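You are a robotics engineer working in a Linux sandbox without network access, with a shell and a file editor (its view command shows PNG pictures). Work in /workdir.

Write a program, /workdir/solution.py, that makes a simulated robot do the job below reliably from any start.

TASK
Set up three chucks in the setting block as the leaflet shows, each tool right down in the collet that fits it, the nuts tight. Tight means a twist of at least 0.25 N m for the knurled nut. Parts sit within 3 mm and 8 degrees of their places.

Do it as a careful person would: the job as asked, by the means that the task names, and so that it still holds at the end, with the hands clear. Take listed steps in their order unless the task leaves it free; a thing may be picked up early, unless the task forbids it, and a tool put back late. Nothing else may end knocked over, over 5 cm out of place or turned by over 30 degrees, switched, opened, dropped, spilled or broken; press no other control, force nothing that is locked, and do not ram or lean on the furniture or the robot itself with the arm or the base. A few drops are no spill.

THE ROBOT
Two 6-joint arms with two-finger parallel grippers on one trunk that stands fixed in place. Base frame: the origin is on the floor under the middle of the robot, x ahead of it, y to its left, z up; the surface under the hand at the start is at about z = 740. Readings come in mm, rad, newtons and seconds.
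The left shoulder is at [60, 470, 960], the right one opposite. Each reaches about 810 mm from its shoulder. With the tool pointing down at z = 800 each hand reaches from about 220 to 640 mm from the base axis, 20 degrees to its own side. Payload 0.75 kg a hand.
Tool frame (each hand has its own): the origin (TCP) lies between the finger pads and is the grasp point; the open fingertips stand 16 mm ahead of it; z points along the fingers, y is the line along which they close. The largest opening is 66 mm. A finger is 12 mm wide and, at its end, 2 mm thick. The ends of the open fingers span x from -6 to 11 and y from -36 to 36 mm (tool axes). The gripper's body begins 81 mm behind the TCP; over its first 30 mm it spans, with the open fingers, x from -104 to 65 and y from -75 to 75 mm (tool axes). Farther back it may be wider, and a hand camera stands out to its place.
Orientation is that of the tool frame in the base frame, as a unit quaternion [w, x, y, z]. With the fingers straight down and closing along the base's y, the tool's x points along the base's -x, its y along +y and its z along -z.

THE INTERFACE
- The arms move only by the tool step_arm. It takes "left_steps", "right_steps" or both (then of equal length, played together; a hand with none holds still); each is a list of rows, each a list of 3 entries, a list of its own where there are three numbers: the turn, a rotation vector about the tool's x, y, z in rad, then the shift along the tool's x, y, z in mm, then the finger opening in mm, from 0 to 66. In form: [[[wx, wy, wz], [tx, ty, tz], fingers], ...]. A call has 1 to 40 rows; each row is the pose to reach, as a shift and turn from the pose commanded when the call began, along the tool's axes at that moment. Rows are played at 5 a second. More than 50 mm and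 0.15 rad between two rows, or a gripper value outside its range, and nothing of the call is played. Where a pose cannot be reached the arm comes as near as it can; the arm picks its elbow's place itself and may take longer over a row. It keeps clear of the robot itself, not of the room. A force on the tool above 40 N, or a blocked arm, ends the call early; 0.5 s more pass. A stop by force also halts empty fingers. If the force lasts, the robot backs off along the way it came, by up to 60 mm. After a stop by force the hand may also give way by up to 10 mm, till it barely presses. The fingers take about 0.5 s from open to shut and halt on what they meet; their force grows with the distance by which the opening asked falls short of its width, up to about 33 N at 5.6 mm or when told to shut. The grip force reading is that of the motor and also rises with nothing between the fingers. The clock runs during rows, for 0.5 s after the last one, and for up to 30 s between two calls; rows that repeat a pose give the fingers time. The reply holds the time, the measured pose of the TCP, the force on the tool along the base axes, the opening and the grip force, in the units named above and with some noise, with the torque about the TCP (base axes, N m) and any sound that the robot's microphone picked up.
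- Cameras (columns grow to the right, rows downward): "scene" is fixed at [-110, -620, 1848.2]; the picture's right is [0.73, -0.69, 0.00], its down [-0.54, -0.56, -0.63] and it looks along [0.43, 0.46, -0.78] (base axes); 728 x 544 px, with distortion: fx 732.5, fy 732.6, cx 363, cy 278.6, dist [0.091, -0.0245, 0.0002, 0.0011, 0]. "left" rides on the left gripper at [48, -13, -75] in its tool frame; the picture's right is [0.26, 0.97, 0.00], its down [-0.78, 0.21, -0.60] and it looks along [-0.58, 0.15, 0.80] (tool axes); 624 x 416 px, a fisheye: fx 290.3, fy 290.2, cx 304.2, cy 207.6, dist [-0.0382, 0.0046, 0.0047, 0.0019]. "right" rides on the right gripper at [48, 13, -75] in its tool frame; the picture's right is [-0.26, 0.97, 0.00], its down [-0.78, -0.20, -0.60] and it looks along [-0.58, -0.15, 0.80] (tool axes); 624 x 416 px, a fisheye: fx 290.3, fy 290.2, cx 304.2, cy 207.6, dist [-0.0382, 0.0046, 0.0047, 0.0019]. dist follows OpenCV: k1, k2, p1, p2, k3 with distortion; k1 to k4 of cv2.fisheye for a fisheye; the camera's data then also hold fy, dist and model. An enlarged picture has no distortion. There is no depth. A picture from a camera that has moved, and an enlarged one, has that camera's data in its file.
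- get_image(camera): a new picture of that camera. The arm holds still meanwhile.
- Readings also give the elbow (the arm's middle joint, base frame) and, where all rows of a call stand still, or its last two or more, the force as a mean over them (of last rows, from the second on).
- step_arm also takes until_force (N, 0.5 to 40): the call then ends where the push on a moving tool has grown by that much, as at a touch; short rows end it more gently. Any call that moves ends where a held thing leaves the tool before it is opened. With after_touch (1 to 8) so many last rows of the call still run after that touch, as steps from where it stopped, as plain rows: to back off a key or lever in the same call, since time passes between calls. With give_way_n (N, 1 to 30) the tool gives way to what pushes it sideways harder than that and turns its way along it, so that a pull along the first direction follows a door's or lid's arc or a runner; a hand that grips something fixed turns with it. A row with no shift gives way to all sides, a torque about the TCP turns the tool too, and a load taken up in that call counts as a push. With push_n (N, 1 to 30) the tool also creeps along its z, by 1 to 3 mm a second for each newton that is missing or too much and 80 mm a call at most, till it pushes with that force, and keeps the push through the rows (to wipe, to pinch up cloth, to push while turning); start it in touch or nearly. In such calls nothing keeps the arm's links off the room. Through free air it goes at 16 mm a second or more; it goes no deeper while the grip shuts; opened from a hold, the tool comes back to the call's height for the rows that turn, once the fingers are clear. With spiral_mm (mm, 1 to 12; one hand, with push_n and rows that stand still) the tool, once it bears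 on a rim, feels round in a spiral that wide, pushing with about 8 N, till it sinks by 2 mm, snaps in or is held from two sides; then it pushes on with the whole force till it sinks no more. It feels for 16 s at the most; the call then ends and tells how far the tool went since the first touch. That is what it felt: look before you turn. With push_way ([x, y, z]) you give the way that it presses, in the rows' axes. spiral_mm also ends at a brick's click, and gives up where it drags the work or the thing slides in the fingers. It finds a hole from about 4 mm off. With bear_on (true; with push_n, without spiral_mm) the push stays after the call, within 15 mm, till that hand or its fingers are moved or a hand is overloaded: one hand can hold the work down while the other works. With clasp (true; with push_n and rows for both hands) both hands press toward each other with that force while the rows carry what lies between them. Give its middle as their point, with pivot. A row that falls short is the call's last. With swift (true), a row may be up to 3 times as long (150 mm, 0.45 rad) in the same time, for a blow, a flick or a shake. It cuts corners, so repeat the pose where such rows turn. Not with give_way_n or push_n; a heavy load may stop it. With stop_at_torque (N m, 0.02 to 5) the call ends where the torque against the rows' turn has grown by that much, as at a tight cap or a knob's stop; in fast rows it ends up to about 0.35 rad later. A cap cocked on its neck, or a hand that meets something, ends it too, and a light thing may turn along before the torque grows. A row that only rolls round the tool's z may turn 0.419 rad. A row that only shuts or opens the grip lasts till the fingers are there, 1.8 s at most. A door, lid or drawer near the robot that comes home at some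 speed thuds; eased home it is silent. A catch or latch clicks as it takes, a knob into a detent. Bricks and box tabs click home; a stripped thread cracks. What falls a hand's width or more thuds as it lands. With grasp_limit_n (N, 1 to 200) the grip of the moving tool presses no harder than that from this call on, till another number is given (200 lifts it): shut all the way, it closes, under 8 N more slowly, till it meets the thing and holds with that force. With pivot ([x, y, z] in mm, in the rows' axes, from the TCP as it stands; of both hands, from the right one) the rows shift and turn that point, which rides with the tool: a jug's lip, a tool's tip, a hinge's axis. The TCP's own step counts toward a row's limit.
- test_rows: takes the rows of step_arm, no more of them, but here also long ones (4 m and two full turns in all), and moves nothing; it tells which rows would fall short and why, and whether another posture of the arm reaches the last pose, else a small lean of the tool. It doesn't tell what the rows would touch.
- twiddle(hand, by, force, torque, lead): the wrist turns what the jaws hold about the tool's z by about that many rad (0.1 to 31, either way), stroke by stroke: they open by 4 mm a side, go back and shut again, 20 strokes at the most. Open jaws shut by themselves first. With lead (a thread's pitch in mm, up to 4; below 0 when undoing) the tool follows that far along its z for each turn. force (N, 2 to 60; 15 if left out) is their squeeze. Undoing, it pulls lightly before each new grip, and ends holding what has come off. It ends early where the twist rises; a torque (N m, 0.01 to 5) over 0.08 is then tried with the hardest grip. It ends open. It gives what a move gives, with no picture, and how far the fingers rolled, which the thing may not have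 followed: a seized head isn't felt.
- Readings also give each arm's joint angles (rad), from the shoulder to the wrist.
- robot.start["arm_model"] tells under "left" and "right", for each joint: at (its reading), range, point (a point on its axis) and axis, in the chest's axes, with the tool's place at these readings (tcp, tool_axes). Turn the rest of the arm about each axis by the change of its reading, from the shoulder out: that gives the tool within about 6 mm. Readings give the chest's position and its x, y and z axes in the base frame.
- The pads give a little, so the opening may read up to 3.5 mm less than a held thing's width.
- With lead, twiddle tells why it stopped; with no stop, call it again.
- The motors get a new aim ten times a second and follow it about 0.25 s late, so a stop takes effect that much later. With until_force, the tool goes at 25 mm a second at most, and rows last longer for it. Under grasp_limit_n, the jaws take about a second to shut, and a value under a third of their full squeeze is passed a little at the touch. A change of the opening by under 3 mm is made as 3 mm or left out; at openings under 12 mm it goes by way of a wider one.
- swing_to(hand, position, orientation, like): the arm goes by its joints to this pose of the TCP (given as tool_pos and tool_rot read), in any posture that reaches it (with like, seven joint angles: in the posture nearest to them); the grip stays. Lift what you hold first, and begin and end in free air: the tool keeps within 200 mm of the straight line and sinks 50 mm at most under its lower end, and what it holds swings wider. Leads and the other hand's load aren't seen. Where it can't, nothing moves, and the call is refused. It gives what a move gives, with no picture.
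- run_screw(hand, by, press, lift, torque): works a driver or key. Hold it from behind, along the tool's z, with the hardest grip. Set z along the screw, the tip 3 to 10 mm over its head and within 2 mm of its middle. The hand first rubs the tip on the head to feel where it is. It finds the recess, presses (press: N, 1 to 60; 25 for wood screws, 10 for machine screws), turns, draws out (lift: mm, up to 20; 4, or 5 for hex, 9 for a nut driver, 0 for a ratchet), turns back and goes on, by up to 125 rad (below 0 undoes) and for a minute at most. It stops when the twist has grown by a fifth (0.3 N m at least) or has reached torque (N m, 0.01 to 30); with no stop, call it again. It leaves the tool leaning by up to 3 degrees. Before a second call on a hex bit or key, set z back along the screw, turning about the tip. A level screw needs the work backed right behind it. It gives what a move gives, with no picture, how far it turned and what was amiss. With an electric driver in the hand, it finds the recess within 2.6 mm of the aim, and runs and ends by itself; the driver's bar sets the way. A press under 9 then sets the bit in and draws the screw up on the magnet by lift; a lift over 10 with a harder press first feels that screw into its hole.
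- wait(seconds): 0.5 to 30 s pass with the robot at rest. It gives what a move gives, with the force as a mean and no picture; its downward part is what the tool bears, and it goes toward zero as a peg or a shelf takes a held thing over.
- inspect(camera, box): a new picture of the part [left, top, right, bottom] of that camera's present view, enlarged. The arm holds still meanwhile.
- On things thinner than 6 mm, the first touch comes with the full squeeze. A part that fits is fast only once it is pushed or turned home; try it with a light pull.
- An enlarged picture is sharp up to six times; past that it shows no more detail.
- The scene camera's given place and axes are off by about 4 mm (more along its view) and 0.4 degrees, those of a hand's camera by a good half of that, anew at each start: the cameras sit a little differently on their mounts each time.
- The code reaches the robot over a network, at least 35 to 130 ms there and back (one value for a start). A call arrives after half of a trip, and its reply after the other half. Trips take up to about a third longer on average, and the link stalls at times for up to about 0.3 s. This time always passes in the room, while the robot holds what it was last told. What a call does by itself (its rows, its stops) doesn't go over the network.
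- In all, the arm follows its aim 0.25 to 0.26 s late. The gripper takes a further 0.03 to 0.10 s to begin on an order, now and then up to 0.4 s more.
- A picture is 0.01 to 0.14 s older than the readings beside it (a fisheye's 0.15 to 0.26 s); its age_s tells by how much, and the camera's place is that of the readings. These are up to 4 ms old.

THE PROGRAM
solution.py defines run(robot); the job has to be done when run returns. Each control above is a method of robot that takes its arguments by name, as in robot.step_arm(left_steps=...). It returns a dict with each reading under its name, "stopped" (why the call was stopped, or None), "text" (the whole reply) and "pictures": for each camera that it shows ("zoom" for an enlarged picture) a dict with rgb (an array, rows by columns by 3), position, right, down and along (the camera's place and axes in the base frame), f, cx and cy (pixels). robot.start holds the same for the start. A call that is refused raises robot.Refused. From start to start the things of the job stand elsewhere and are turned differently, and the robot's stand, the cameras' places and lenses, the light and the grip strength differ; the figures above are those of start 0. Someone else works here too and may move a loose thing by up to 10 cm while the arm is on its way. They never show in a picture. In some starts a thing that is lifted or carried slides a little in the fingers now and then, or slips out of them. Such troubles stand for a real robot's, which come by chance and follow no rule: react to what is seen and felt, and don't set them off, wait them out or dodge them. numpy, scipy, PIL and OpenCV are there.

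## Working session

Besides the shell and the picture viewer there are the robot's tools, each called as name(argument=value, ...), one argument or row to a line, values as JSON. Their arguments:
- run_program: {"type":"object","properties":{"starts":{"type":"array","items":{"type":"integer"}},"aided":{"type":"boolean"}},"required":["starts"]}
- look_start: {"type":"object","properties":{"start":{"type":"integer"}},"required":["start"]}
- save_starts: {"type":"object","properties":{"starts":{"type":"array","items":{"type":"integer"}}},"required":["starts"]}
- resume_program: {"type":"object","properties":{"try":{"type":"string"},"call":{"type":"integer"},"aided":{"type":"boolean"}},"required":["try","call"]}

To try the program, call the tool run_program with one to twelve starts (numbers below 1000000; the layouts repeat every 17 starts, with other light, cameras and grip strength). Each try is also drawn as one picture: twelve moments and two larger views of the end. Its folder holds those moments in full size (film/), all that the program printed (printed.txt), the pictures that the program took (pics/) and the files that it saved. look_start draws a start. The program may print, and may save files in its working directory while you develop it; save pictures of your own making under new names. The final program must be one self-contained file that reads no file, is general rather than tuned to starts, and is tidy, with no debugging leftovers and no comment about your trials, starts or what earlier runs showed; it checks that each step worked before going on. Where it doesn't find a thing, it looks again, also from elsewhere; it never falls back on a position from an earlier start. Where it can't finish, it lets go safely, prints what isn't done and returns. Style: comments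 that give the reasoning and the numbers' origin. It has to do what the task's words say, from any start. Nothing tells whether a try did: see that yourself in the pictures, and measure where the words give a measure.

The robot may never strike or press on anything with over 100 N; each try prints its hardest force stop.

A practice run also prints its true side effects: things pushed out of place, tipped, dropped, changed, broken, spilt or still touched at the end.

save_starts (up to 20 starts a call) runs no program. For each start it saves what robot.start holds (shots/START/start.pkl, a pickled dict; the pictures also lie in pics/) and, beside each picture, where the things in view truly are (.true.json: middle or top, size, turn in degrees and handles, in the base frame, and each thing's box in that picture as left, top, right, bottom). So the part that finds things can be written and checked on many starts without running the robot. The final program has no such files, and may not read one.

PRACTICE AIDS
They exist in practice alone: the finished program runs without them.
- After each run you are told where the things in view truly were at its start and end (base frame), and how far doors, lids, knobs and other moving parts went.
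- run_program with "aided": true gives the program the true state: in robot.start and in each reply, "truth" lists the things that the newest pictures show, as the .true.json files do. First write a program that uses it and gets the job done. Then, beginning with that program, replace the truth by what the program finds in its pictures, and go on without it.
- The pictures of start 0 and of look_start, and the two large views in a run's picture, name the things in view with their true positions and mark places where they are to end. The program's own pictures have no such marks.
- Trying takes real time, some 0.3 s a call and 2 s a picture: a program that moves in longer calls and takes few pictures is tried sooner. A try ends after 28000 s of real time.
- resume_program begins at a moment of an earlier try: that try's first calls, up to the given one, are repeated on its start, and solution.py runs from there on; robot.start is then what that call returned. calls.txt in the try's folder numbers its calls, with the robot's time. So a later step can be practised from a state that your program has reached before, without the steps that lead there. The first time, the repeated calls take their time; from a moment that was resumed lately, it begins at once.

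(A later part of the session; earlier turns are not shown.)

```bash
cd /workdir && cat src/h_job.py
```

```text
# ------------------------------------------------------------------- the work

# The leaflet's chucks T1 to T3, each from the bottom up.
CHUCKS = [(BODY, collet, tool, NUT) for collet, tool in zip(COLLETS, TOOLS)]
LIKE_PARTS = [([NUT], 3), ([BODY], 3), (COLLETS, 3)] + [([tool], 1) for tool in TOOLS]


class Workplace:
    """The arms and what is known of the bench; it keeps that knowledge up to date."""

    def __init__(self, robot):
        self.arms = [Arm(robot, side) for side in ("right", "left")]
        self.scene = Camera(robot)
        self.block = self.first_survey = None
        self.first_things, self.searches = [], 0
        self.bench = Bench([])
        self.stacks = [[], [], []]
        self.misses = []          # tool poses at which a part could not be taken
        self.cramped = []         # places where a part left no room for a hand

    def prepare(self):
        """Find the setting block, and bring both hands and the scene camera to agree on it."""
        for arm in self.arms:
            arm.swing(arm.parking)
        yaws = np.arange(-12, 13, 2) * DEG
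        fits = (Survey(self.scene.take()).slabs(BLOCK, yaws, [])
                or Survey(self.scene.mosaic(BENCH_CORNERS, 1.2)).slabs(BLOCK, yaws, [], any_colour=True))
        if not fits:
            raise Hopeless("the setting block is not in sight")
        self.block = fits[0].thing
        calibrate(self.arms, self.block)
        self.bench = Bench([self.block])
        view, block = self.scene.view, self.block
        picture = self.scene.take(apply(block.pose, BLOCK.outline(BLOCK.height)[:, 0]), 25)
        shift = (seek(picture, BLOCK, [block.pose], grid(30, 1.5), 1.0)[0] - block.pose)[:3, 3]
        doubt = doubts(3, 3, 5, 0.005, 0.005, 0.005, view.pose[:3, :3])
        fit = Fit([picture], [block], doubt, (3, 2, 1, 0.6), pivot=view.eye,
                  start=np.r_[np.linalg.solve(doubt[:3, :3], shift), 0, 0, 0])
        view.pose = inverse(fit.move) @ view.pose

    def socket(self, k):
        """The pose of a body that is home in socket k, a little deeper if anything."""
        return self.block.pose @ frame(p=(0, BLOCK.SOCKETS[k], BLOCK.height + 1 - BODY.SHANK_LENGTH))

    def on_block(self, thing):
        return any(length((thing.pose - self.socket(k))[:2, 3]) < 15 for k in range(3))

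    def park(self, but=None):
        for arm in self.arms:
            if arm is not but and np.abs(arm.joints - arm.parking).max() > 0.1:
                self.bench.travel(arm, arm.parking, None if arm.held else WIDE_OPEN)

    def find(self, shape):
        """The part of this shape to fit next; it looks again if need be."""
        if not self.spares(shape) or self.disturbed():
            self.survey()
        if not self.spares(shape):
            self.survey()
        if not self.spares(shape):
            raise Hopeless("no %s is in sight" % shape.name)
        # One that is cramped waits till its neighbours are gone. One that is stuck in a chuck or has
        # fallen onto the block is in the way and comes first. Else from left to right, as the sockets go.
        return max(self.spares(shape), key=lambda t: (
            -self.times_cramped(t), self.on_block(t) or t.middle[2] > TABLE + 45, t.pose[1, 3]))

    def times_cramped(self, part):
        return sum(length(place - part.middle) < 20 for place in self.cramped)

    def spares(self, shape):
        return [t for t in self.bench.things if t.shape is shape and not t.lost and t not in sum(self.stacks, [])]

    def disturbed(self):
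        """Whether a loose thing has left its place, as far as the arms leave the bench in view."""
        if any(thing.lost for thing in self.bench.things):
            return True
        picture = self.scene.take().past(self.arms)
        grain = Grain(picture, 0.5)
        for thing in self.bench.things:
            if picture.shows(picture.project(thing.points)).all() and not self.on_block(thing):
                E = picture.edges_of([thing], self.bench.besides(thing))
                # A thing in its place scores 0.35 or more, the bare bench 0.15 at most.
                if len(E) > 15 and grain.score(E, grid(6, 1.5)).max() < 0.22:
                    say("GONE", thing.shape.name, thing.middle, grain.score(E, grid(6, 1.5)).max())
                    return True
        return False

    def missing(self, shapes, count=1):
        """How many of count things of some like shapes are still to be found."""
        return count - sum(thing.shape in shapes for thing in self.bench.things)

    def survey(self):
        """Find anew all that stands or lies loose on the bench."""
        self.park()
        survey, before = Survey(self.scene.mosaic(BENCH_CORNERS, 1.6).past(self.arms)), self.bench
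        kept = [t for t in before.things if not t.lost
                and (self.on_block(t) or survey.still_shows(t, before.besides(t)))]
        bench = self.bench = Bench(kept)
        self.add_blocks(survey)
        # A block that is not found again is more likely hidden than gone.
        bench.things += [t for t in before.things if isinstance(t.shape, Slab) and self.missing([t.shape])]
        bench.clutter = Clutter(survey, self.block, bench.things)
        self.add_parts(survey, False, trust=not self.first_survey)
        if self.first_survey:
            self.hunt(survey, before.besides(*kept))
        self.add_parts(survey, True)
        self.search(survey.picture)
        self.name_collets([t for t in bench.things if t.shape in COLLETS and t not in kept])
        bench.clutter = Clutter(survey, self.block, bench.things)
        if not self.first_survey:
            self.first_survey, self.first_things = survey, [copy(t) for t in bench.things]
        say("survey", [(t.shape.name[:8], *np.round(t.middle[:2]).tolist()) + (() if t.upright else ("lying",)) for t in bench.things if t not in kept])

    def add_blocks(self, survey):
        """Add the wooden blocks, and the tools that stand in theirs, as far as they are missing."""
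        things, yaws = self.bench.things, np.arange(0, 180, 3) * DEG
        fits = [fit for shape in (TOOL_BLOCK, CHUCK_BLOCK) if self.missing([shape])
                for fit in survey.slabs(shape, yaws, things)]
        # Either block fits the other's edges by half, so each place goes to the one that fits it best.
        for block in [fit.thing for fit in sorted(fits, key=lambda f: -f.share)]:
            core = apply(block.pose, block.shape.points * [0.5, 0.8, 0] + 20 * UP)
            if self.missing([block.shape]) and all(t.distance(core).min() > 0 for t in things):
                things.append(block)
        for tool_block in [t for t in things if t.shape is TOOL_BLOCK]:
            things += survey.tools_in(tool_block, [tool for tool in TOOLS if self.missing([tool])])

    def add_parts(self, survey, lying, trust=False):
        """Add those missing parts that stand, or lie, on the bench. trust: a clear fit needs no close look."""
        things = self.bench.things
        # The leaflet's drawings of the parts must not be taken for parts.
        cells = list(survey.cells(max(self.bench.clutter.foot - 30, self.block.pose[0, 3] + 105)))
        if self.first_survey and not lying:
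            cells += [apply(t.pose, (0, y, t.shape.height)) for t in things if isinstance(t.shape, Slab)
                      for y in np.linspace(-0.8, 0.8, 6) * t.shape.half[1]]
        for shapes, count in LIKE_PARTS:
            # A tool that seems to stand on the bench stands in its block, if that is not found yet.
            if not self.missing(shapes, count) or shapes[0] in TOOLS and not lying and self.missing([TOOL_BLOCK]):
                continue
            fits, refuted = survey.parts(shapes, things, cells, lying), []
            for fit in fits:
                if not self.missing(shapes, count) or len(refuted) == 3:
                    break
                if not has_room(fit.thing, things) or any(length(fit.thing.middle - p) < 25 for p in refuted):
                    continue
                # From afar, other things can match up to two thirds of a part's edges.
                if trust and fit.share > 0.72:
                    part = fit.thing
                else:
                    poses = [f.poses[0] for f in fits if length(f.thing.middle - fit.thing.middle) < 25]
                    part = self.close_look(shapes, poses if lying else poses[:1])
                if part:
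                    things.append(part)
                else:
                    refuted.append(fit.thing.middle)

    def hunt(self, survey, gone):
        """Look for missing parts wherever the bench has changed since the first survey. gone: as last seen."""
        for shapes, count in LIKE_PARTS:
            for part in [t for t in gone if t.shape in shapes][:self.missing(shapes, count)]:
                moved = [t for t in self.bench.things if all(length(t.middle - f.middle) > 4 for f in self.first_things)]
                spots = chain(survey.patches(self.first_survey, moved, part.middle), [np.r_[part.middle[:2], TABLE + 25]])
                part = next(filter(None, (self.pin_down(shapes, spot) for spot in spots)), None)
                if part is None:
                    break
                self.bench.things.append(part)

    def pin_down(self, shapes, spot):
        """Find a fallen part near a spot in three of a hand's pictures; one would leave its depth and lean in doubt."""
        arm, half = self.nearest_arm(spot), 25 + shapes[0].height / 2
        pictures = [arm.eye.take(spot[None], half + 30) for _ in self.views(arm, spot, 3, (190, 220, 260, 320))]
        part = pictures and fallen_part(pictures, shapes, spot, half, self.bench.things)
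        return self.settled(part, pictures) if part else None

    def close_look(self, shapes, poses):
        """Try the scene camera's guesses at a part on a hand's pictures; returns the part that they bear out."""
        typical, things = shapes[len(shapes) // 2], self.bench.things
        middles = np.array([Thing(typical, pose).middle for pose in poses])
        arm, lean = self.nearest_arm(middles[0]), 0.006 if lean_of(poses[0]) < DEG else 0.05
        doubt, reaches = doubts(2, 2, 2, lean, lean, lean), (3, 2, 1.5, 1, 0.6, 0.5)
        for _ in self.views(arm, np.median(middles, 0), 2, (190, 220, 260, 320)):
            picture = arm.eye.take(middles, typical.height / 2 + 20)
            fit = max((best_fit(picture, s, seek(picture, s, poses, grid(12, 1), 0.8)[:15], doubt, reaches, things)
                       for s in shapes), key=lambda f: f.good)
            say("close", fit.thing.shape.name, fit.thing.middle, round(lean_of(fit.thing.pose) / DEG), fit.good, fit.seen)
            sketch(picture, [fit], "close")
            part = self.settled(fit.thing, [picture]) if fit.share > 0.6 and fit.good > 20 else None
            if part:
                return part
        return None

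    def settled(self, part, pictures):
        """A part that a hand's pictures show, if it can be there; one that stands on the bench is set plumb."""
        if part.points[:, 2].min() < TABLE - 6 or not has_room(part, self.bench.things):
            return None
        if part.shape in COLLETS and part.upright:
            part.bore = bore_of(max(pictures, key=lambda p: unit(p.eye - part.middle)[2]), part)
        if lean_of(part.pose) < 6 * DEG and part.pose[2, 3] < TABLE + 5:
            part.pose = standing(*part.middle[:2], TABLE, yaw_of(part.pose))
        return part

    def nearest_arm(self, point):
        return min(self.arms, key=lambda arm: length(point - SHOULDER[arm.side]))

    def views(self, arm, point, count, distances):
        """Bring a hand's camera to unlike views of a point, one by one, above whatever may be on the bench."""
        lofty = Bench([ANYTHING] + self.bench.things, self.bench.clutter)
        self.park(but=arm)
        arm.leave()
        for q in view_joints(arm, lofty, point, count, distances, self.bench):
            if lofty.route(arm, q, WIDE_OPEN) is not None:
                lofty.travel(arm, q, WIDE_OPEN)
                yield q

    def search(self, overview):
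        """While parts are missing, look for them with the hands, first where the scene camera saw least."""
        field, bench = np.c_[grid(100, 20, np.eye(2)), np.zeros(100)], self.bench
        # Every other search looks from between the places of the last one.
        odd = self.searches % 2
        self.searches += 1
        points = [np.array([x - 40 * odd, y, TABLE]) for y in range(-390 - 85 * odd, 390, 170) for x in (310, 460, 610)]
        points.sort(key=lambda p: np.mean(overview.shows(overview.project(p + field))
                                          & overview.unhidden(p + field, bench.things)))
        for lying in (False, True):
            for point in points:
                if not any(self.missing(*like) for like in LIKE_PARTS):
                    return
                arm = self.nearest_arm(point)
                for _ in self.views(arm, point, 1, (270, 340)):
                    survey = Survey(arm.eye.take(point + field, 30))
                    before = list(bench.things)  # dev
                    self.add_blocks(survey)
                    self.add_parts(survey, lying)
                    say("search", point, [(t.shape.name, t.middle.round(), t.upright) for t in bench.besides(*before)])

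    def name_collets(self, collets):
        """Tell newly found collets apart by their bores; one that can't be looked into is what is left over."""
        shapes = [s for s in COLLETS if s not in [t.shape for t in self.bench.besides(*collets)]]
        for collet in [t for t in collets if t.upright and not t.bore]:
            self.park()
            picture = self.scene.take(collet.middle[None])
            fit = Fit([picture], [collet], doubts(2, 2, 1), (1.5, 1, 0.6), self.bench.besides(collet))
            collet.bore = bore_of(picture, fit.thing)
        say("bores", np.array([t.bore or 0 for t in collets]))
        names = min(permutations(shapes, len(collets)),
                    key=lambda order: sum(((t.bore or s.bore) - s.bore) ** 2 for t, s in zip(collets, order)))
        for collet, shape in zip(collets, names):
            collet.shape = shape

    def locate(self, arm, part, slack):
        """Find a resting part within slack of its place; returns the hand's picture, or None."""
        others = self.bench.besides(part)
        picture = arm.eye.take(part.points, slack + 3)
        plumb = lean_of(part.pose) < 2 * DEG
        poses = [motion(np.r_[z * UP, a * UP], part.middle) @ part.pose
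                 for z in (-2.5, 0, 2.5) for a in ([0] if plumb else np.arange(-4, 5) * 0.03)]
        doubt = doubts(2, 2, 2, 0.006, 0.006) if plumb else doubts(2, 2, 2, 0.03, 0.03, 0.03)
        poses = [part.pose] + seek(picture, part.shape, poses, grid(slack, 0.7), 0.7, others)[:4]
        fit = best_fit(picture, part.shape, poses, doubt, (2.5, 1.5, 1, 0.7, 0.5, 0.4), others)
        say("locate", part.shape.name, fit.poses[0][:3, 3] - part.pose[:3, 3], fit.good, fit.seen)
        if fit.share < 0.5:
            sketch(picture, [fit], "unfound")
            return None
        part.pose = fit.poses[0]
        if part.shape is BODY:
            self.read_yaw(picture, part)
        return picture

    def read_yaw(self, picture, body):
        """Turn a body's pose so that its flats lie as the pictures so far show them."""
        others, yaws = self.bench.besides(body), np.arange(0, 180, 3) * DEG
        scores = yaw_scores(picture, body, others, yaws)
        say("yaw1", round(wrapped(yaws[scores.argmax()], np.pi) / DEG), "%.3f" % scores.max())
        # A shank that is hidden or in the dark scores less than this.
        if scores.max() < 0.1:
            return
        # In any one view the flats' corners, 67 degrees apart, can pass for each other; so views add up.
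        scores = scores + body.flats
        best = wrapped(yaws[scores.argmax()], np.pi)
        rival = scores[np.abs(wrapped(yaws - best, np.pi)) > 15 * DEG].max()
        say("yaw", round(best / DEG), "%.3f %.3f" % (scores.max(), rival))
        body.flats, body.yaw_known = np.roll(scores, -scores.argmax()), scores.max() > 1.12 * rival
        body.pose = body.pose @ standing(0, 0, 0, best)
        doubt = doubts(0.3, 0.3, 0.3, 0.002, 0.002, 0.025, body.pose[:3, :3])
        body.pose = Fit([picture], [body], doubt, (1, 0.5, 0.4), others).poses[0]

    def look_in_hand(self, arm, also=np.zeros((0, 3)), fresh=False):
        """Measure how the part sits in the fingers; fresh: they have only just shut on it.
        Returns the picture, which also takes in some points, or None if it doesn't show the part."""
        part, others = arm.held, self.bench.besides(arm.held)
        part.pose = arm.held_pose
        picture = arm.eye.take(np.vstack([part.points, part.points - (0 if fresh else 18) * UP, also]), 4)
        part.pose, tcp, pinch = arm.held_pose, arm.pose[:3, 3], arm.pose[:3, 1]
        ahead = unit(np.cross(pinch, part.pose[:3, 2]))
        along = np.cross(ahead, pinch)
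        axes = np.stack([ahead, pinch, along], 1)

        def turned(axis, most):
            return [motion(np.r_[0, 0, 0, a * DEG * axis], tcp) @ part.pose for a in range(-most, most + 1, 2)]

        def worth(fit):
            """One picture tells little about depth, so the farther a fit strays, the better it has to be."""
            move = fit.poses[0] @ inverse(part.pose)
            sideways, _, slide = np.abs((apply(move, tcp) - tcp) @ axes)
            swivel = abs(turn_of(move[:3, :3]) @ pinch) / DEG
            return fit.merit / (1 + min(0.03 * slide, 0.1) + min(0.04 * (sideways + swivel), 0.5))

        if fresh:
            # The shutting fingers push it over the bench and set it parallel to themselves.
            doubt = doubts(1.5, 1.5, 0.7, 0.01, 0.01, 0.01)
            searches = [(doubt, turned(ahead, 6), grid(5, 0.5) + z * UP) for z in (-1, 0, 1)]
        else:
            # Between flat pads it can only slide along them and swivel about the line that joins them.
            doubt, wide = doubts(1, 0.2, 1, 0.002, 0.02, 0.002, axes), doubts(1, 1, 1, 0.01, 0.02, 0.01, axes)
            shifts = grid(40, 1.0, [ahead, along])
            searches = [(doubt, [part.pose], np.arange(-40, 12, 0.5)[:, None] * along),
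                        (wide, turned(pinch, 4), grid(3, 0.5, [ahead, along])),
                        (wide, turned(ahead, 2), grid(3, 0.6, [ahead, pinch, along])),
                        (wide, turned(pinch, 32), shifts[(np.abs(shifts @ ahead) < 8) & (shifts @ along < 12)])]
        fits = [Fit([picture], [part], doubt, (1, 0.5, 0.4), others, tcp)]
        for doubt, poses, shifts in searches:
            fits += [Fit([picture], [Thing(part.shape, pose)], doubt, (1.5, 1, 0.5, 0.4), others, tcp)
                     for pose in seek(picture, part.shape, poses, shifts, 0.5, others)[:3]]
        fit = max(fits, key=worth)
        say("in hand", part.shape.name, fresh, *[x for f in (fits[0], fit, max(fits, key=lambda f: f.merit)) for x in ((difference(f.poses[0], part.pose).reshape(2, 3) @ axes * [[1], [57]]).ravel().round(1), "%d/%d" % (f.good, f.seen))])
        if fit.share < 0.55:
            sketch(picture, [fit], "unheld")
            return None
        # A round part's turn about its axis is of no account, and must not make the hand swing round.
        part.pose = fit.poses[0] if part.shape is BODY else turned_like(fit.poses[0], part.pose)
        if part.shape is BODY and not part.yaw_known:
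            self.read_yaw(picture, part)
        part.in_hand = inverse(arm.pose) @ part.pose
        return picture

    def align(self, picture, things, about):
        """The small motion that brings the block and what is on it to where a picture shows them."""
        fit = Fit([picture], things, doubts(2, 2, 0.5, 0.002, 0.002, 0.004), (2, 1, 0.5, 0.4),
                  self.bench.besides(*things), about)
        say("align", fit.doubt @ fit.u * [1, 1, 1, 57, 57, 57], fit.good, fit.seen)
        return fit.move if fit.share > 0.3 else np.eye(4)

    def look_on_block(self, arm, part, seat):
        """The fit of a part that should be at a seat, measured against what is under it."""
        under = [t for t in self.bench.besides(part) if self.on_block(t) and not t.lost]
        part.pose = seat
        picture = arm.eye.take(part.points, 14)
        picture.pose = inverse(self.align(picture, under, seat[:3, 3])) @ picture.pose
        others = self.bench.besides(part)
        poses = [seat] + seek(picture, part.shape, [seat], np.arange(-6, 35, 0.4)[:, None] * UP, 0.4, others)[:2]
        fit = best_fit(picture, part.shape, poses, doubts(0.5, 0.5, 2, 0.02, 0.02), (1.5, 1, 0.5, 0.4), others)
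        say("SEATED", part.shape.name, difference(fit.poses[0], seat) * [1, 1, 1, 57, 57, 57], fit.good, fit.seen)
        sketch(picture, [fit], "seated")
        return fit
```

```bash
cd /workdir && cat src/i_work.py
```

```text
# How a part goes into its place.
#   height: of its foot above the socket's floor, once it is there
#   short:  it is let go this far above that; below 0 it is aimed deeper, to be sure that it bears
#   depth:  how far above that aim it meets the rim
#   safe:   within this of the aim it is so far in that it can't topple
#   push:   the most that it is pushed with (N); from about 11 N on it would slide in the fingers
#   slack:  how far above its height it may be measured afterwards
Seat = namedtuple("Seat", "height short depth safe push slack")
# A collet's last 6 mm are left to its weight: the fingers would meet the body's rim.
SEATS = [Seat(0, 0, 31, 22, 6, 2.5), Seat(40, 6, 20, 13, 6, 3.5), Seat(40, 0, 40, 24, 6, 2.2),
         Seat(61.5, -4, 10.5, 7, 4, 2.2)]
ON_BENCH, IN_TOOL_BLOCK = Seat(0, -5, 14, 17, 2, 0), Seat(0, -2, 30, 20, 5, 0)
# A part that is held far from its middle may have swung down by most of its length.
BY_FEEL = Seat(0, -5, 70, 80, 3.5, 0)


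class Handling(Workplace):
    """Picks parts up, carries them and puts them into their places."""

    DETOUR = 8.0          # the cost of setting a part down for another grasp
    TRIAL_TURNS = (0, 0, 2.5, 0, -2.5, 5, -5, 0, 0)

    def goal_costs(self, arm, part, hold, goal, rise):
        """The cost of each grasp at the goal, where round parts may be turned at will and a body by half turns."""
        cost = 1.5 * self.bench.awkwardness(arm.side, goal @ hold.grasps, hold.opening, rise, [part])
        if part.yaw_known:
            return np.minimum(cost, np.roll(cost, len(hold.HEADINGS) // 2, 1))
        return cost.min(1, keepdims=True)

    def best_grasp(self, part, hold, goal=None, rise=0.0):
        """The cost, the arm and the grasp that suit both the part's place and its goal, if it has one."""
        found, tools = [], part.pose @ hold.grasps
        for arm in self.arms:
            cost = self.bench.awkwardness(arm.side, tools, hold.opening, hold.rise)
            if goal is not None:
                # A grasp that doesn't suit the goal still serves to set the part down elsewhere.
                cost += np.minimum(self.goal_costs(arm, part, hold, goal, rise), self.DETOUR)
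            for miss in self.misses:
                # After a miss, come from another side: the camera then has another view.
                alike = (tools[..., :3, :3] * miss[:3, :3]).sum((-1, -2)) > 2.8
                cost += 3 * (alike & (length(tools[..., :3, 3] - miss[:3, 3]) < 30))
            found.append((cost.min(), arm, hold.grasps.reshape(-1, 4, 4)[cost.argmin()]))
        return min(found, key=lambda f: f[0])

    def hover(self, part, hold, goal, rise):
        """Bring an open hand over the part and see just where it is; returns the arm and the tool's pose to grip at."""
        for _ in range(3):
            cost, arm, grasp = self.best_grasp(part, hold, goal, rise)
            say("grasp", part.shape.name, part.middle, arm.side, "cost %.1f tilt %.0f" % (cost, np.arccos(-grasp[2, 2]) / DEG), hold.z, hold.roll)
            if not np.isfinite(cost):
                raise Cramped("no hand can take the %s where it is" % part.shape.name)
            planned, known = part.pose, part.yaw_known
            self.park(but=arm)
            self.bench.travel(arm, backward(arm.side, shifted(planned @ grasp, hold.rise * UP)), hold.opening)
            picture = self.locate(arm, part, 12)
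            if picture is None:
                part.lost = True
                self.misses.append(planned @ grasp)
                raise Trouble("the %s is not where it was" % part.shape.name)
            if part.shape in COLLETS and part.upright:
                self.check_bore(picture, part)
            # A body's flats show only from near by, and they may call for another grasp.
            if part.yaw_known == known and length(difference(part.pose, planned)[3:]) < 0.2:
                return arm, part.pose @ grasp
        raise Trouble("the %s's flats are not clear" % part.shape.name)

    def check_bore(self, picture, collet):
        bore = bore_of(picture, collet)
        say("bore", bore, collet.shape.bore, unit(picture.eye - collet.middle)[2])
        others = [t for shape in COLLETS for t in self.spares(shape) if t is not collet]
        for other in others:
            if abs(bore - other.shape.bore) < 0.5:
                collet.shape, other.shape = other.shape, collet.shape
                raise Trouble("this is the " + collet.shape.name)

    def grab(self, part, hold, goal=None, rise=0.0):
        """Shut a hand on a part, with a grasp that suits its goal; returns the arm."""
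        arm, tool = self.hover(part, hold, goal, rise)
        # It counts as a miss until the part is up.
        self.misses.append(tool)
        if length((tool - arm.pose)[:2, 3]) > 4:
            arm.glide(arm.line(shifted(tool, hold.rise * UP)), speed=60)
        arm.glide(arm.line(tool), speed=60)
        before = part.middle
        self.locate(arm, part, 3)
        tool = shifted(tool, part.middle - before)
        if length((tool - arm.pose)[:3, 3]) > 2.5:
            arm.reach(tool, 2.5)
        arm.grip(0)
        say("gap", arm.gap, arm.squeeze)
        # The pads give by up to 3.5 mm. A makeshift hold may be on a shank's flats, or askew.
        if not (arm.gap > hold.width / 2 if goal is None else -4.5 < arm.gap - hold.width < 2):
            part.lost = True
            raise Trouble("the fingers did not close on the " + part.shape.name)
        part.in_hand, part.home, arm.held, arm.hold = inverse(arm.pose) @ part.pose, part.pose, part, hold
        return arm

    def pick(self, part, goal, rise):
        """Take a part and lift it, and see that it has come along; returns the arm."""
        hold = (HOLDS if part.upright else LYING_HOLDS if lean_of(part.pose) < 150 * DEG else HEAD_HOLDS)[part.shape]
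        arm = self.grab(part, hold, goal, rise)
        self.look_in_hand(arm, fresh=True)
        part.home = part.pose
        arm.rise(rise - 20 if self.on_block(part) else hold.rise)
        if self.look_in_hand(arm) is None or hold.slide(part) > 10:
            raise Trouble("the %s has slid in the fingers" % part.shape.name)
        self.misses.pop()
        return arm

    def dislodge(self, part):
        """Take a cramped part by any hold that there is room for, and bring it into the open."""
        _, hold = min(makeshift_holds(part.shape), key=lambda h: h[0] + self.best_grasp(part, h[1])[0])
        self.put_aside(self.grab(part, hold))

    def put_aside(self, arm):
        """Leave the held part on a free spot, leaning as it does."""
        part, hold = arm.held, arm.hold
        part.pose = arm.held_pose
        grounded = shifted(part.pose, -np.r_[part.middle[:2], part.points[:, 2].min()])
        spots = np.reshape(self.free_spots(part.shape.height / 2 + 30, [arm]), (-1, 1, 3))
        poses = frame(spin(2, Hold.HEADINGS), spots + np.zeros((len(Hold.HEADINGS), 3))).reshape(-1, 4, 4) @ grounded
        cost = self.bench.awkwardness(arm.side, arm.holding_at(poses), hold.opening, BY_FEEL.depth + 30)
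        if not np.isfinite(cost).any():
            raise Trouble("no free spot for the " + part.shape.name)
        arm.leave()
        part.home = poses[cost.argmin()]
        say("aside", hold.z, hold.roll, cost.min(), part.home[:3, 3])
        self.set_down(arm, part.home, BY_FEEL)

    def best_turn(self, arm, goal, rise):
        """The cost of the goal for the held part, and the goal turned about its axis as suits the hand."""
        part = arm.held
        goals = goal @ frame(spin(2, np.array([0, np.pi]) if part.shape is BODY else Hold.HEADINGS))
        cost = self.bench.awkwardness(arm.side, arm.holding_at(goals), HOLDS[part.shape].opening, rise)
        return cost.min(), goals[cost.argmin()]

    def free_spots(self, radius, arms):
        """A few bare spots on the bench, apart from each other, that suit the arms."""
        spots = np.c_[grid(320, 20, np.eye(2)) + (400, 0), np.full(1024, TABLE)]
        # The bench reaches at least as far forward as anything has stood on it.
        front = min(thing.middle[0] for thing in self.first_things)
        spots = spots[(spots[:, 0] > max(270, front + 15)) & (spots[:, 0] < 500)]
        disc = grid(radius, 9)[length(grid(radius, 9)) < radius + 3]
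        spots = spots[self.bench.clearance(frame(p=spots + 10 * UP), disc) > 5]
        # Both hands are most at ease some 480 mm from their shoulders.
        order = sum((length((spots - SHOULDER[arm.side])[:, :2]) - 480) ** 2 for arm in arms)
        found = []
        while len(found) < 6 and np.isfinite(order).any():
            found.append(spots[order.argmin()])
            order[length(spots - found[-1]) < 55] = np.inf
        return found

    def relay(self, arm, goal, rise):
        """Set the held part on a free spot from which a better grasp leads to the goal."""
        part, bench, hold = arm.held, self.bench, HOLDS[arm.held.shape]
        there = {a: self.goal_costs(a, part, hold, goal, rise) for a in self.arms}
        taker, found = min(self.arms, key=lambda a: there[a].min()), []
        for spot in self.free_spots(max(45, part.shape.height / 2 + 10), (arm, taker)):
            poses = frame(spin(2, Hold.HEADINGS), spot)
            if part.shape not in TOOLS:
                here = {a: bench.awkwardness(a.side, poses[0] @ hold.grasps, hold.opening, hold.rise) for a in self.arms}
                cost = bench.awkwardness(arm.side, arm.holding_at(poses), hold.opening, hold.rise) + [
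                    min((np.roll(here[a], -k, 1) + there[a]).min() for a in self.arms) for k in range(len(poses))]
                found.append((cost.min(), poses[cost.argmin()]))
            if lean_of(part.home) > 30 * DEG:
                # If this grasp can't stand it up, lay it down, the pads upright, with its foot away from the taker.
                roll = np.arctan2(part.in_hand[1, 0], part.in_hand[1, 1])
                poses = np.concatenate([poses @ part.shape.lying @ frame(spin(2, roll + a)) for a in (0, np.pi)])
                cost = (bench.awkwardness(arm.side, arm.holding_at(poses), hold.opening, hold.rise)
                        + 20 + 5 * poses[:, :2, 2] @ unit((spot - SHOULDER[taker.side])[:2]))
                found.append((cost.min(), poses[cost.argmin()]))
        cost, pose = min(found, key=lambda f: f[0], default=(np.inf, None))
        if not np.isfinite(cost):
            raise Trouble("no free spot to regrip the " + part.shape.name)
        say("relay", cost, pose[:3, 3], yaw_of(pose) / DEG, lean_of(pose) / DEG)
        self.set_down(arm, pose, ON_BENCH)

    def set_down(self, arm, pose, seat):
        part = arm.held
        self.insert(arm, pose, seat, [])
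        part.pose = shifted(pose, (part.pose - pose)[:3, 3] * [1, 1, 0])

    def clear_height(self, goal, seat, onto):
        """How far above its aim a part's foot is clear of all that it goes into or over."""
        tops = [t.pose[2, 3] + t.shape.height - goal[2, 3] for t in onto]
        return max([seat.depth] + tops)

    def insert(self, arm, pose, seat, onto):
        """Put the held part at a pose and let go. onto: the things there, to aim by."""
        part, goal = arm.held, shifted(pose, seat.short * UP)
        clear, aim, blocked = self.clear_height(goal, seat, onto), goal, 0
        miss = difference(arm.held_pose, goal)
        if length(miss[:2]) > 8 or length(miss[3:]) > 0.2:
            self.bench.travel(arm, backward(arm.side, arm.holding_at(shifted(goal, (clear + 30) * UP))))
            self.look_in_hand(arm)
        # A nut stops for a look above the tool, and again above the thread.
        heights = ([clear + 9] if clear > seat.depth + 10 else []) + [seat.depth + 9] * 8
        for tries, height in enumerate(heights):
            if tries or onto or arm.held_pose[2, 3] - goal[2, 3] > height:
                arm.glide(arm.line(arm.holding_at(shifted(aim, height * UP))), speed=30 if height < clear else 50)
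            if onto:
                if tries == 3:
                    # It has bounced off the rim three times, so a body's flats may have been misread.
                    part.yaw_known, part.flats = False, 0.0
                picture = self.look_in_hand(arm, apply(goal, round_edges(24, seat.depth, 4)[:, 0]))
                if picture is None:
                    raise Trouble("the %s is not seen in the fingers" % part.shape.name)
                aim = self.align(picture, onto, goal[:3, 3]) @ goal
                # The flats have under 2 degrees of play, so after a miss they are tried to either side.
                aim = aim @ frame(spin(2, (part.shape is BODY) * self.TRIAL_TURNS[tries] * DEG))
            if height > seat.depth + 10:
                continue
            left = self.lower(arm, aim, seat)
            if left < seat.safe:
                self.let_go(arm)
                return
            blocked += left > seat.depth + 12
            if blocked == 2:
                break
            if onto and 2 < abs(seat.depth - left) < 12:
                # It stands on the rim, which tells what the picture could not: how far off it is.
                sight = arm.held_pose[:3, 3] - arm.eye.aimed().eye
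                part.in_hand = inverse(arm.pose) @ shifted(arm.held_pose, sight * (seat.depth - left) / sight[2])
        raise Trouble("the %s does not go in" % part.shape.name)

    def lower(self, arm, goal, seat):
        """Lower the held part in short steps, pushing harder where it is held up; returns how far it stays above."""
        push, lowest, stalls = 0.0, np.inf, 0
        while True:
            left = arm.held_pose[2, 3] - goal[2, 3]
            say("  lower", difference(arm.held_pose, goal) * [1, 1, 1, 57, 57, 57], push, arm.reply[arm.side + "_wrist_force"])
            if left < lowest - 1:
                push, lowest, stalls = min(max(push - 2, 0), 2), left, 0
            else:
                # Above the rim it is most likely the joints' friction; 0.5 N aims about 1 mm deeper.
                push, stalls = push + (1.5 if left < seat.depth + 3 else 0.5), stalls + 1
            if left < 0.7 or push > seat.push or stalls > 7:
                return left
            step = arm.holding_at(shifted(goal, (left - 3) * UP))
            arm.follow([backward(arm.side, step)], free=False, push=push)
            if length((arm.pose - step)[:2, 3]) > 15:
                raise Trouble("the %s arm does not follow" % arm.side)
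            if seat.depth + 3 < arm.held_pose[2, 3] - goal[2, 3] < left - 1.5:
                arm.learn_lag()

    def let_go(self, arm):
        """Ease off first: a hand that opens under load lurches down."""
        part = arm.held
        arm.relax()
        part.pose, part.in_hand, arm.held = arm.held_pose, None, None
        arm.grip(arm.hold.opening)
        arm.rise(HOLDS[part.shape].rise)

    def put_in(self, part, pose, seat, onto):
        """Fetch a part and put it at a pose on the block; returns the arm, which waits above it."""
        goal = shifted(pose, seat.short * UP)
        rise = self.clear_height(goal, seat, onto) + 30
        for regrips in range(4):
            upright = part.upright
            arm = self.pick(part, goal, rise)
            cost, turned = self.best_turn(arm, goal, rise)
            say("turn cost", cost)
            # A tool can't be stood on the bench; any other part that lay is stood up first.
            if cost < (15 if part.shape in TOOLS else 0 if not upright else 10 if regrips else 4):
                self.insert(arm, shifted(turned, -seat.short * UP), seat, onto)
                return arm
            self.relay(arm, goal, rise)
        raise Trouble("no grasp brings the %s to the block" % part.shape.name)

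    def withdraw(self):
        """After trouble: put back what is held, and take the hands up out of the work."""
        for arm in self.arms:
            for attempt in range(5):
                try:
                    if arm.held and attempt > 1:
                        self.put_aside(arm)
                    self.back_out(arm)
                    break
                except Trouble as trouble:
                    print(trouble)

    def back_out(self, arm):
        part = arm.held
        if not part and arm.opening == 0 and arm.gap > 2.5:
            arm.grip(arm.gap + 10)
        if not (part and length((arm.held_pose - part.home)[:2, 3]) < 8):
            arm.leave()
        if part:
            raised = lean_of(part.home) < 30 * DEG and part.shape in TOOLS
            self.set_down(arm, part.home, IN_TOOL_BLOCK if raised else ON_BENCH)
```

```bash
cd /workdir && cat src/j_screw.py src/g_calibrate.py
```

```text
class Job(Handling):
    """Builds up the chucks, checks each part and tightens the nuts."""

    SETBACKS = 25             # it gives up after so many
    PITCH = 1.5
    TIGHT_HEIGHT = 57.3       # of a nut's foot above the socket's floor, about three turns down the thread
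    STROKE_OPENING = 59.0
    TWIST = 0.3               # N m: over the 0.25 asked for, under the 0.35 or more at which the pads slip

    def __init__(self, robot):
        super().__init__(robot)
        self.tight = [False] * 3

    def seat(self, k, level):
        return shifted(self.socket(k), SEATS[level].height * UP)

    def fit_next(self, k):
        """Fit the next part of chuck k, and see that it is home."""
        stack = self.stacks[k]
        part, pose, seat = self.find(CHUCKS[k][len(stack)]), self.seat(k, len(stack)), SEATS[len(stack)]
        try:
            arm = self.put_in(part, pose, seat, [self.block] + stack)
        except Cramped:
            self.make_room(part)
            raise
        if not self.is_home(arm, part, pose, seat.slack):
            raise Trouble("the %s is not home" % part.shape.name)
        stack.append(part)

    def make_room(self, part):
        """A cramped part first waits for others like it, which may be what is in the way; then it is moved."""
        times = self.times_cramped(part)
        self.cramped.append(part.middle)
        if times > 4:
            raise Hopeless("there is no room for a hand at the " + part.shape.name)
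        try:
            if times or len(self.spares(part.shape)) == 1:
                self.dislodge(part)
        finally:
            # Either way it is looked at anew, in case its pose was mistaken.
            part.lost = True

    def take_stock(self, k):
        """After trouble at chuck k: a part that slipped may have fallen into place, or the last one come out."""
        stack = self.stacks[k]
        level = len(stack)
        for part in [t for t in self.bench.things if t.lost and t.shape in CHUCKS[k][level:level + 1]]:
            if length((part.pose - self.socket(k))[:2, 3]) < 25:
                if self.is_home(None, part, self.seat(k, level), SEATS[level].slack):
                    stack.append(part)
        # Under a part that is stuck half way, the last one is hidden and can't have come out.
        if len(stack) == level > 1 and not any(self.on_block(t) for shape in CHUCKS[k] for t in self.spares(shape)):
            if not self.is_home(None, stack[-1], self.seat(k, level - 1), SEATS[level - 1].slack + 1):
                print("T%d: the %s has come out" % (k + 1, stack.pop().shape.name))

    def is_home(self, arm, part, pose, slack):
        """Whether a part is seen at its seat, or within slack above it: by the hand that waits
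        above it, or else in the clearest of up to three more views."""
        seat = standing(*pose[:3, 3], yaw_of(part.pose))
        other = self.nearest_arm(pose[:3, 3])
        views = (other for _ in self.views(other, Thing(part.shape, seat).middle, 3, (150, 190, 230)))
        best, part.lost = None, True
        for arm in chain([arm] if arm else [], views):
            fit = self.look_on_block(arm, part, seat)
            if fit.share > 0.5 and not (best and best.share > fit.share):
                best, miss = fit, difference(fit.poses[0], seat)
                if -6.5 < miss[2] < slack and length(miss[:2]) < 3 and lean_of(fit.poses[0]) < 3 * DEG:
                    # A nut is gripped again, so its height matters.
                    part.pose, part.lost = shifted(seat, miss[2] * (part.shape is NUT) * UP), False
                    return True
        part.pose, part.lost = best.poses[0] if best else seat, not best
        return False

    def best_sweep(self, nut):
        """The arm, the tilt, the first heading and the length of the longest stroke, up to a quarter turn."""
        hold, found = HOLDS[NUT], []
        for arm in self.arms:
            costs = self.bench.awkwardness(arm.side, standing(*nut.pose[:3, 3]) @ hold.grasps, self.STROKE_OPENING, 0)
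            for tilt, cost in zip(hold.tilts, costs):
                for k, first in enumerate(hold.HEADINGS):
                    run = np.roll(cost, -k - 1)[::-1][:19]
                    steps = np.argmax(np.r_[run, np.inf] > 4.5) - 1
                    if steps > 1 and self.can_rise(arm, standing(*nut.pose[:3, 3]) @ hold.grasp(first, tilt)):
                        found.append((steps - run[:steps + 1].mean(), arm, tilt, first, steps * 5 * DEG))
        if not found:
            raise Trouble("no hand can turn the nut")
        return max(found, key=lambda f: f[0])[1:]

    @staticmethod
    def can_rise(arm, tool):
        return joint_room(backward(arm.side, shifted(tool, np.array([[20], [40]]) * UP))).min() > 0

    def screw(self, nut):
        """Turn a nut, stroke by stroke, until two strokes in a row are stopped by its twist.

        The block is too far off for a hand straight above it, which twiddle needs. So the
        tilted hand swings round the nut's axis instead. Returns the arm, which waits above.
        """
        hold = HOLDS[NUT]
        arm, tilt, first, span = self.best_sweep(nut)
        say("sweep", arm.side, tilt / DEG, first / DEG, span / DEG)

        def at(headings, rise=0.0):
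            return shifted(standing(*nut.pose[:3, 3]) @ hold.grasp(headings, tilt), rise * UP)

        self.park(but=arm)
        self.bench.travel(arm, backward(arm.side, at(first, hold.rise)), self.STROKE_OPENING)
        self.locate(arm, nut, 4)
        arm.glide(arm.line(at(first, hold.rise - 15)), speed=50)
        arm.glide(arm.line(at(first)), speed=50)
        self.locate(arm, nut, 2)
        turned, stops, twists = 0.0, 0, []
        while stops < 2 and turned < 9 * np.pi:
            if length((at(first) - arm.pose)[:3, 3]) > 3:
                arm.reach(at(first), 3)
            arm.grip(0)
            if abs(arm.gap - hold.width) > 4:
                raise Trouble("the fingers did not close on the nut")
            # Near the seat the strokes are short: fingers that slip for long work their way off the nut.
            stroke = min(span, 25 * DEG) if stops or turned > 6.3 * np.pi else span
            path = at(np.linspace(first, first - stroke, 20), np.linspace(0, -1, 20)[:, None])
            start = arm.pose
            stopped = arm.glide(backward(arm.side, path), speed=100, free=False, stop_at_torque=self.TWIST)
            made = -difference(arm.pose, start)[5]
            say("stroke %.0f" % (made / DEG), stopped, difference(arm.pose, at(first - made))[:3], arm.squeeze, arm.reply[arm.side + "_ft_torque"])
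            # Where the pads slip before the stop comes, the twist that they leave tells it instead.
            twists.append(arm.reply[arm.side + "_ft_torque"][2])
            slipping = len(twists) > 5 and twists[-1] - np.percentile(twists, 30) > self.TWIST - 0.02
            stops = (stops + 1 if made < 30 * DEG else 1) if stopped or slipping else 0
            turned += made
            nut.pose = shifted(nut.pose, -min(made, max(6.2 * np.pi - turned + made, 0)) / (2 * np.pi) * self.PITCH * UP)
            arm.grip(self.STROKE_OPENING)
            if not arm.aim_known:
                arm.swing(arm.joints)
            arm.glide(backward(arm.side, at(np.linspace(first - made, first, 20))), speed=150)
        say("turns", turned / 2 / np.pi)
        arm.rise(hold.rise)
        if stops < 2:
            raise Trouble("the nut does not come tight")
        return arm

    def tighten(self, k):
        nut, seat = self.stacks[k][-1], shifted(self.socket(k), self.TIGHT_HEIGHT * UP)
        # A nut that binds on its way would stand higher.
        self.tight[k] = self.is_home(self.screw(nut), nut, seat, 1.8)
        if not self.tight[k]:
            raise Trouble("the nut is not seen right down")

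    def work(self):
        """The leaflet's steps: all bodies, all collets, all tools, then each nut."""
        self.prepare()
        setbacks, unsure = 0, None
        while not all(self.tight):
            try:
                if unsure is not None:
                    self.take_stock(unsure)
                    unsure = None
                k = min(range(3), key=lambda k: (self.tight[k], min(len(self.stacks[k]), 3)))
                if len(self.stacks[k]) < 4:
                    self.fit_next(k)
                else:
                    self.tighten(k)
            except Trouble as trouble:
                print("T%d: %s" % (k + 1, trouble))
                if any(length((arm.pose - self.socket(k))[:2, 3]) < 120 for arm in self.arms):
                    unsure = k
                self.withdraw()
                setbacks += 1
                if setbacks == self.SETBACKS:
                    raise Hopeless("too much has gone wrong") from None

    def undone(self):
        return ["T%d: %s" % (k + 1, ", ".join([s.name for s in CHUCKS[k][len(self.stacks[k]):]] + ["tightening"]))
                for k in range(3) if not self.tight[k]]


def run(robot):
    job = Job(robot)
    try:
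        job.work()
    except Exception as reason:       # whatever it is, the hands have to let go and clear the work
        say(traceback.format_exc())
        print("Giving up:", reason)
        job.withdraw()
    try:
        job.park()
    except Trouble as trouble:
        print(trouble)
    print("Not done - " + "; ".join(job.undone()) if job.undone() else "All three chucks are set up and tight.")
# --------------------------------------------------------------- calibration

# Standard deviations of Arm.error: joint offsets, then the camera's seat (shift, turn).
ARM_DOUBT = np.r_[0.015, 0.015, 0.02, 0.04, 0.04, 0.04, 2, 2, 2, 0.004, 0.004, 0.004]


def view_joints(arm, bench, point, count, distances=(220, 270, 340), hiding=None):
    """Up to count postures, as unlike as may be, from which the hand camera sees a point past the
    fingers, and if it can, past all that is on the bench hiding."""
    bearing = np.arctan2(*(point - SHOULDER[arm.side])[1::-1])
    heading, tilt, roll, far = (v.ravel() for v in np.meshgrid(
        np.arange(-60, 61, 15) * DEG, np.arange(0, 61, 10) * DEG, np.array([-30, 0, 30]) * DEG, distances))
    R = hand_axes(bearing + heading, tilt) @ spin(2, roll)
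    poses = frame(R, point - R @ arm.seat[:3, 3] - far[:, None] * (R @ unit(np.array([-0.1, 0, 1]))))
    q = backward(arm.side, poses)
    fine = joint_room(q) > 0.12
    fine[fine] = bench.hand_clearance(poses[fine], WIDE_OPEN) > 20
    if hiding:
        sights = point + np.arange(50, 150, 10)[:, None] * unit(poses[:, None] @ arm.seat[:, 3] - np.r_[point, 1])[..., :3]
        clear = fine & (hiding.distance(sights.reshape(-1, 3)).reshape(len(q), -1).min(1) > 10)
        fine = clear if clear.any() else fine
    q, far = q[fine], far[fine]
    chosen = [int(np.argmin(length(q - q.mean(0)) + far / 100))] if len(q) else []
    while len(chosen) < min(count, len(q)):
        chosen.append(int(np.argmax(length(q[:, None] - q[chosen]).min(1) / far)))
    return q[chosen]


class Sighting:
    """The setting block as one hand picture shows it."""

    def __init__(self, arm, picture, block, slack):
        self.arm, self.picture = arm, picture
        sight = unit(block.middle - picture.eye)
        rolled = [motion(np.r_[0, 0, 0, a * DEG * sight], block.middle) @ block.pose for a in range(-8, 9, 2)]
        self.fit(seek(picture, BLOCK, rolled, grid(slack, 2, across(sight)), 1.2)[:3], (5, 3, 2, 1, 0.6))

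    def fit(self, poses, reaches):
        picture = self.picture
        fit = best_fit(picture, BLOCK, poses, doubts(10, 10, 10, 0.06, 0.06, 0.06), reaches)
        self.sound = fit.share > 0.6 and fit.good > 40
        self.seen = inverse(picture.pose) @ fit.poses[0] @ frame(p=(0, 0, BLOCK.height / 2))
        # Besides the fit's own doubt, the arm's links yield by some tenths of a mm.
        scatter = np.diag(np.repeat([0.25, 0.001], 3) ** 2)
        self.root = np.linalg.cholesky(np.linalg.inv(np.linalg.inv(fit.information + 1e-6 * np.eye(6)) + scatter)).T

    def misfit(self, error, block_pose):
        return self.root @ difference(self.arm.camera(self.picture.read, error) @ self.seen,
                                      block_pose @ frame(p=(0, 0, BLOCK.height / 2)))


def adjust(arms, block, guess, sightings):
    """Set the arms' errors and the block's pose so that all sightings agree."""
    def unpacked(u):
        errors = {arm: u[3 + 12 * k:15 + 12 * k] * ARM_DOUBT for k, arm in enumerate(arms)}
        return errors, guess @ standing(10 * u[0], 10 * u[1], 0, 0.02 * u[2])

    def misfits(u):
        errors, pose = unpacked(u)
        return np.concatenate([u] + [s.misfit(errors[s.arm], pose) for s in sightings if s.sound])

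    errors, block.pose = unpacked(least_squares(misfits, np.zeros(3 + 12 * len(arms)), loss="soft_l1", f_scale=2.5).x)
    for arm in arms:
        arm.error = errors[arm]


def calibrate(arms, block):
    """Learn where the hands truly are from their pictures of the bolted block."""
    # Nothing else is known yet: keep above the tallest tool and short of the leaflet.
    bench = Bench([ANYTHING], Leaflets(block.pose[0, 3] + 110))
    guess, sightings = block.pose, []
    for arm in arms:
        own = []
        for q in view_joints(arm, bench, block.middle, 14):
            if bench.route(arm, q) is None:
                continue
            bench.travel(arm, q)
            own.append(Sighting(arm, arm.eye.take(), block, 24 if any(s.sound for s in own) else 60))
            adjust(arms, block, guess, sightings + own)
            if sum(s.sound for s in own) == 7:
                break
        if sum(s.sound for s in own) < 4:
            raise Trouble("the %s hand's camera does not find the setting block" % arm.side)
        sightings += own
        bench.travel(arm, arm.parking)
    for s in sightings:
        s.picture.pose = s.arm.camera(s.picture.read)
        s.fit([block.pose], (2, 1, 0.6))
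    adjust(arms, block, guess, sightings)
```

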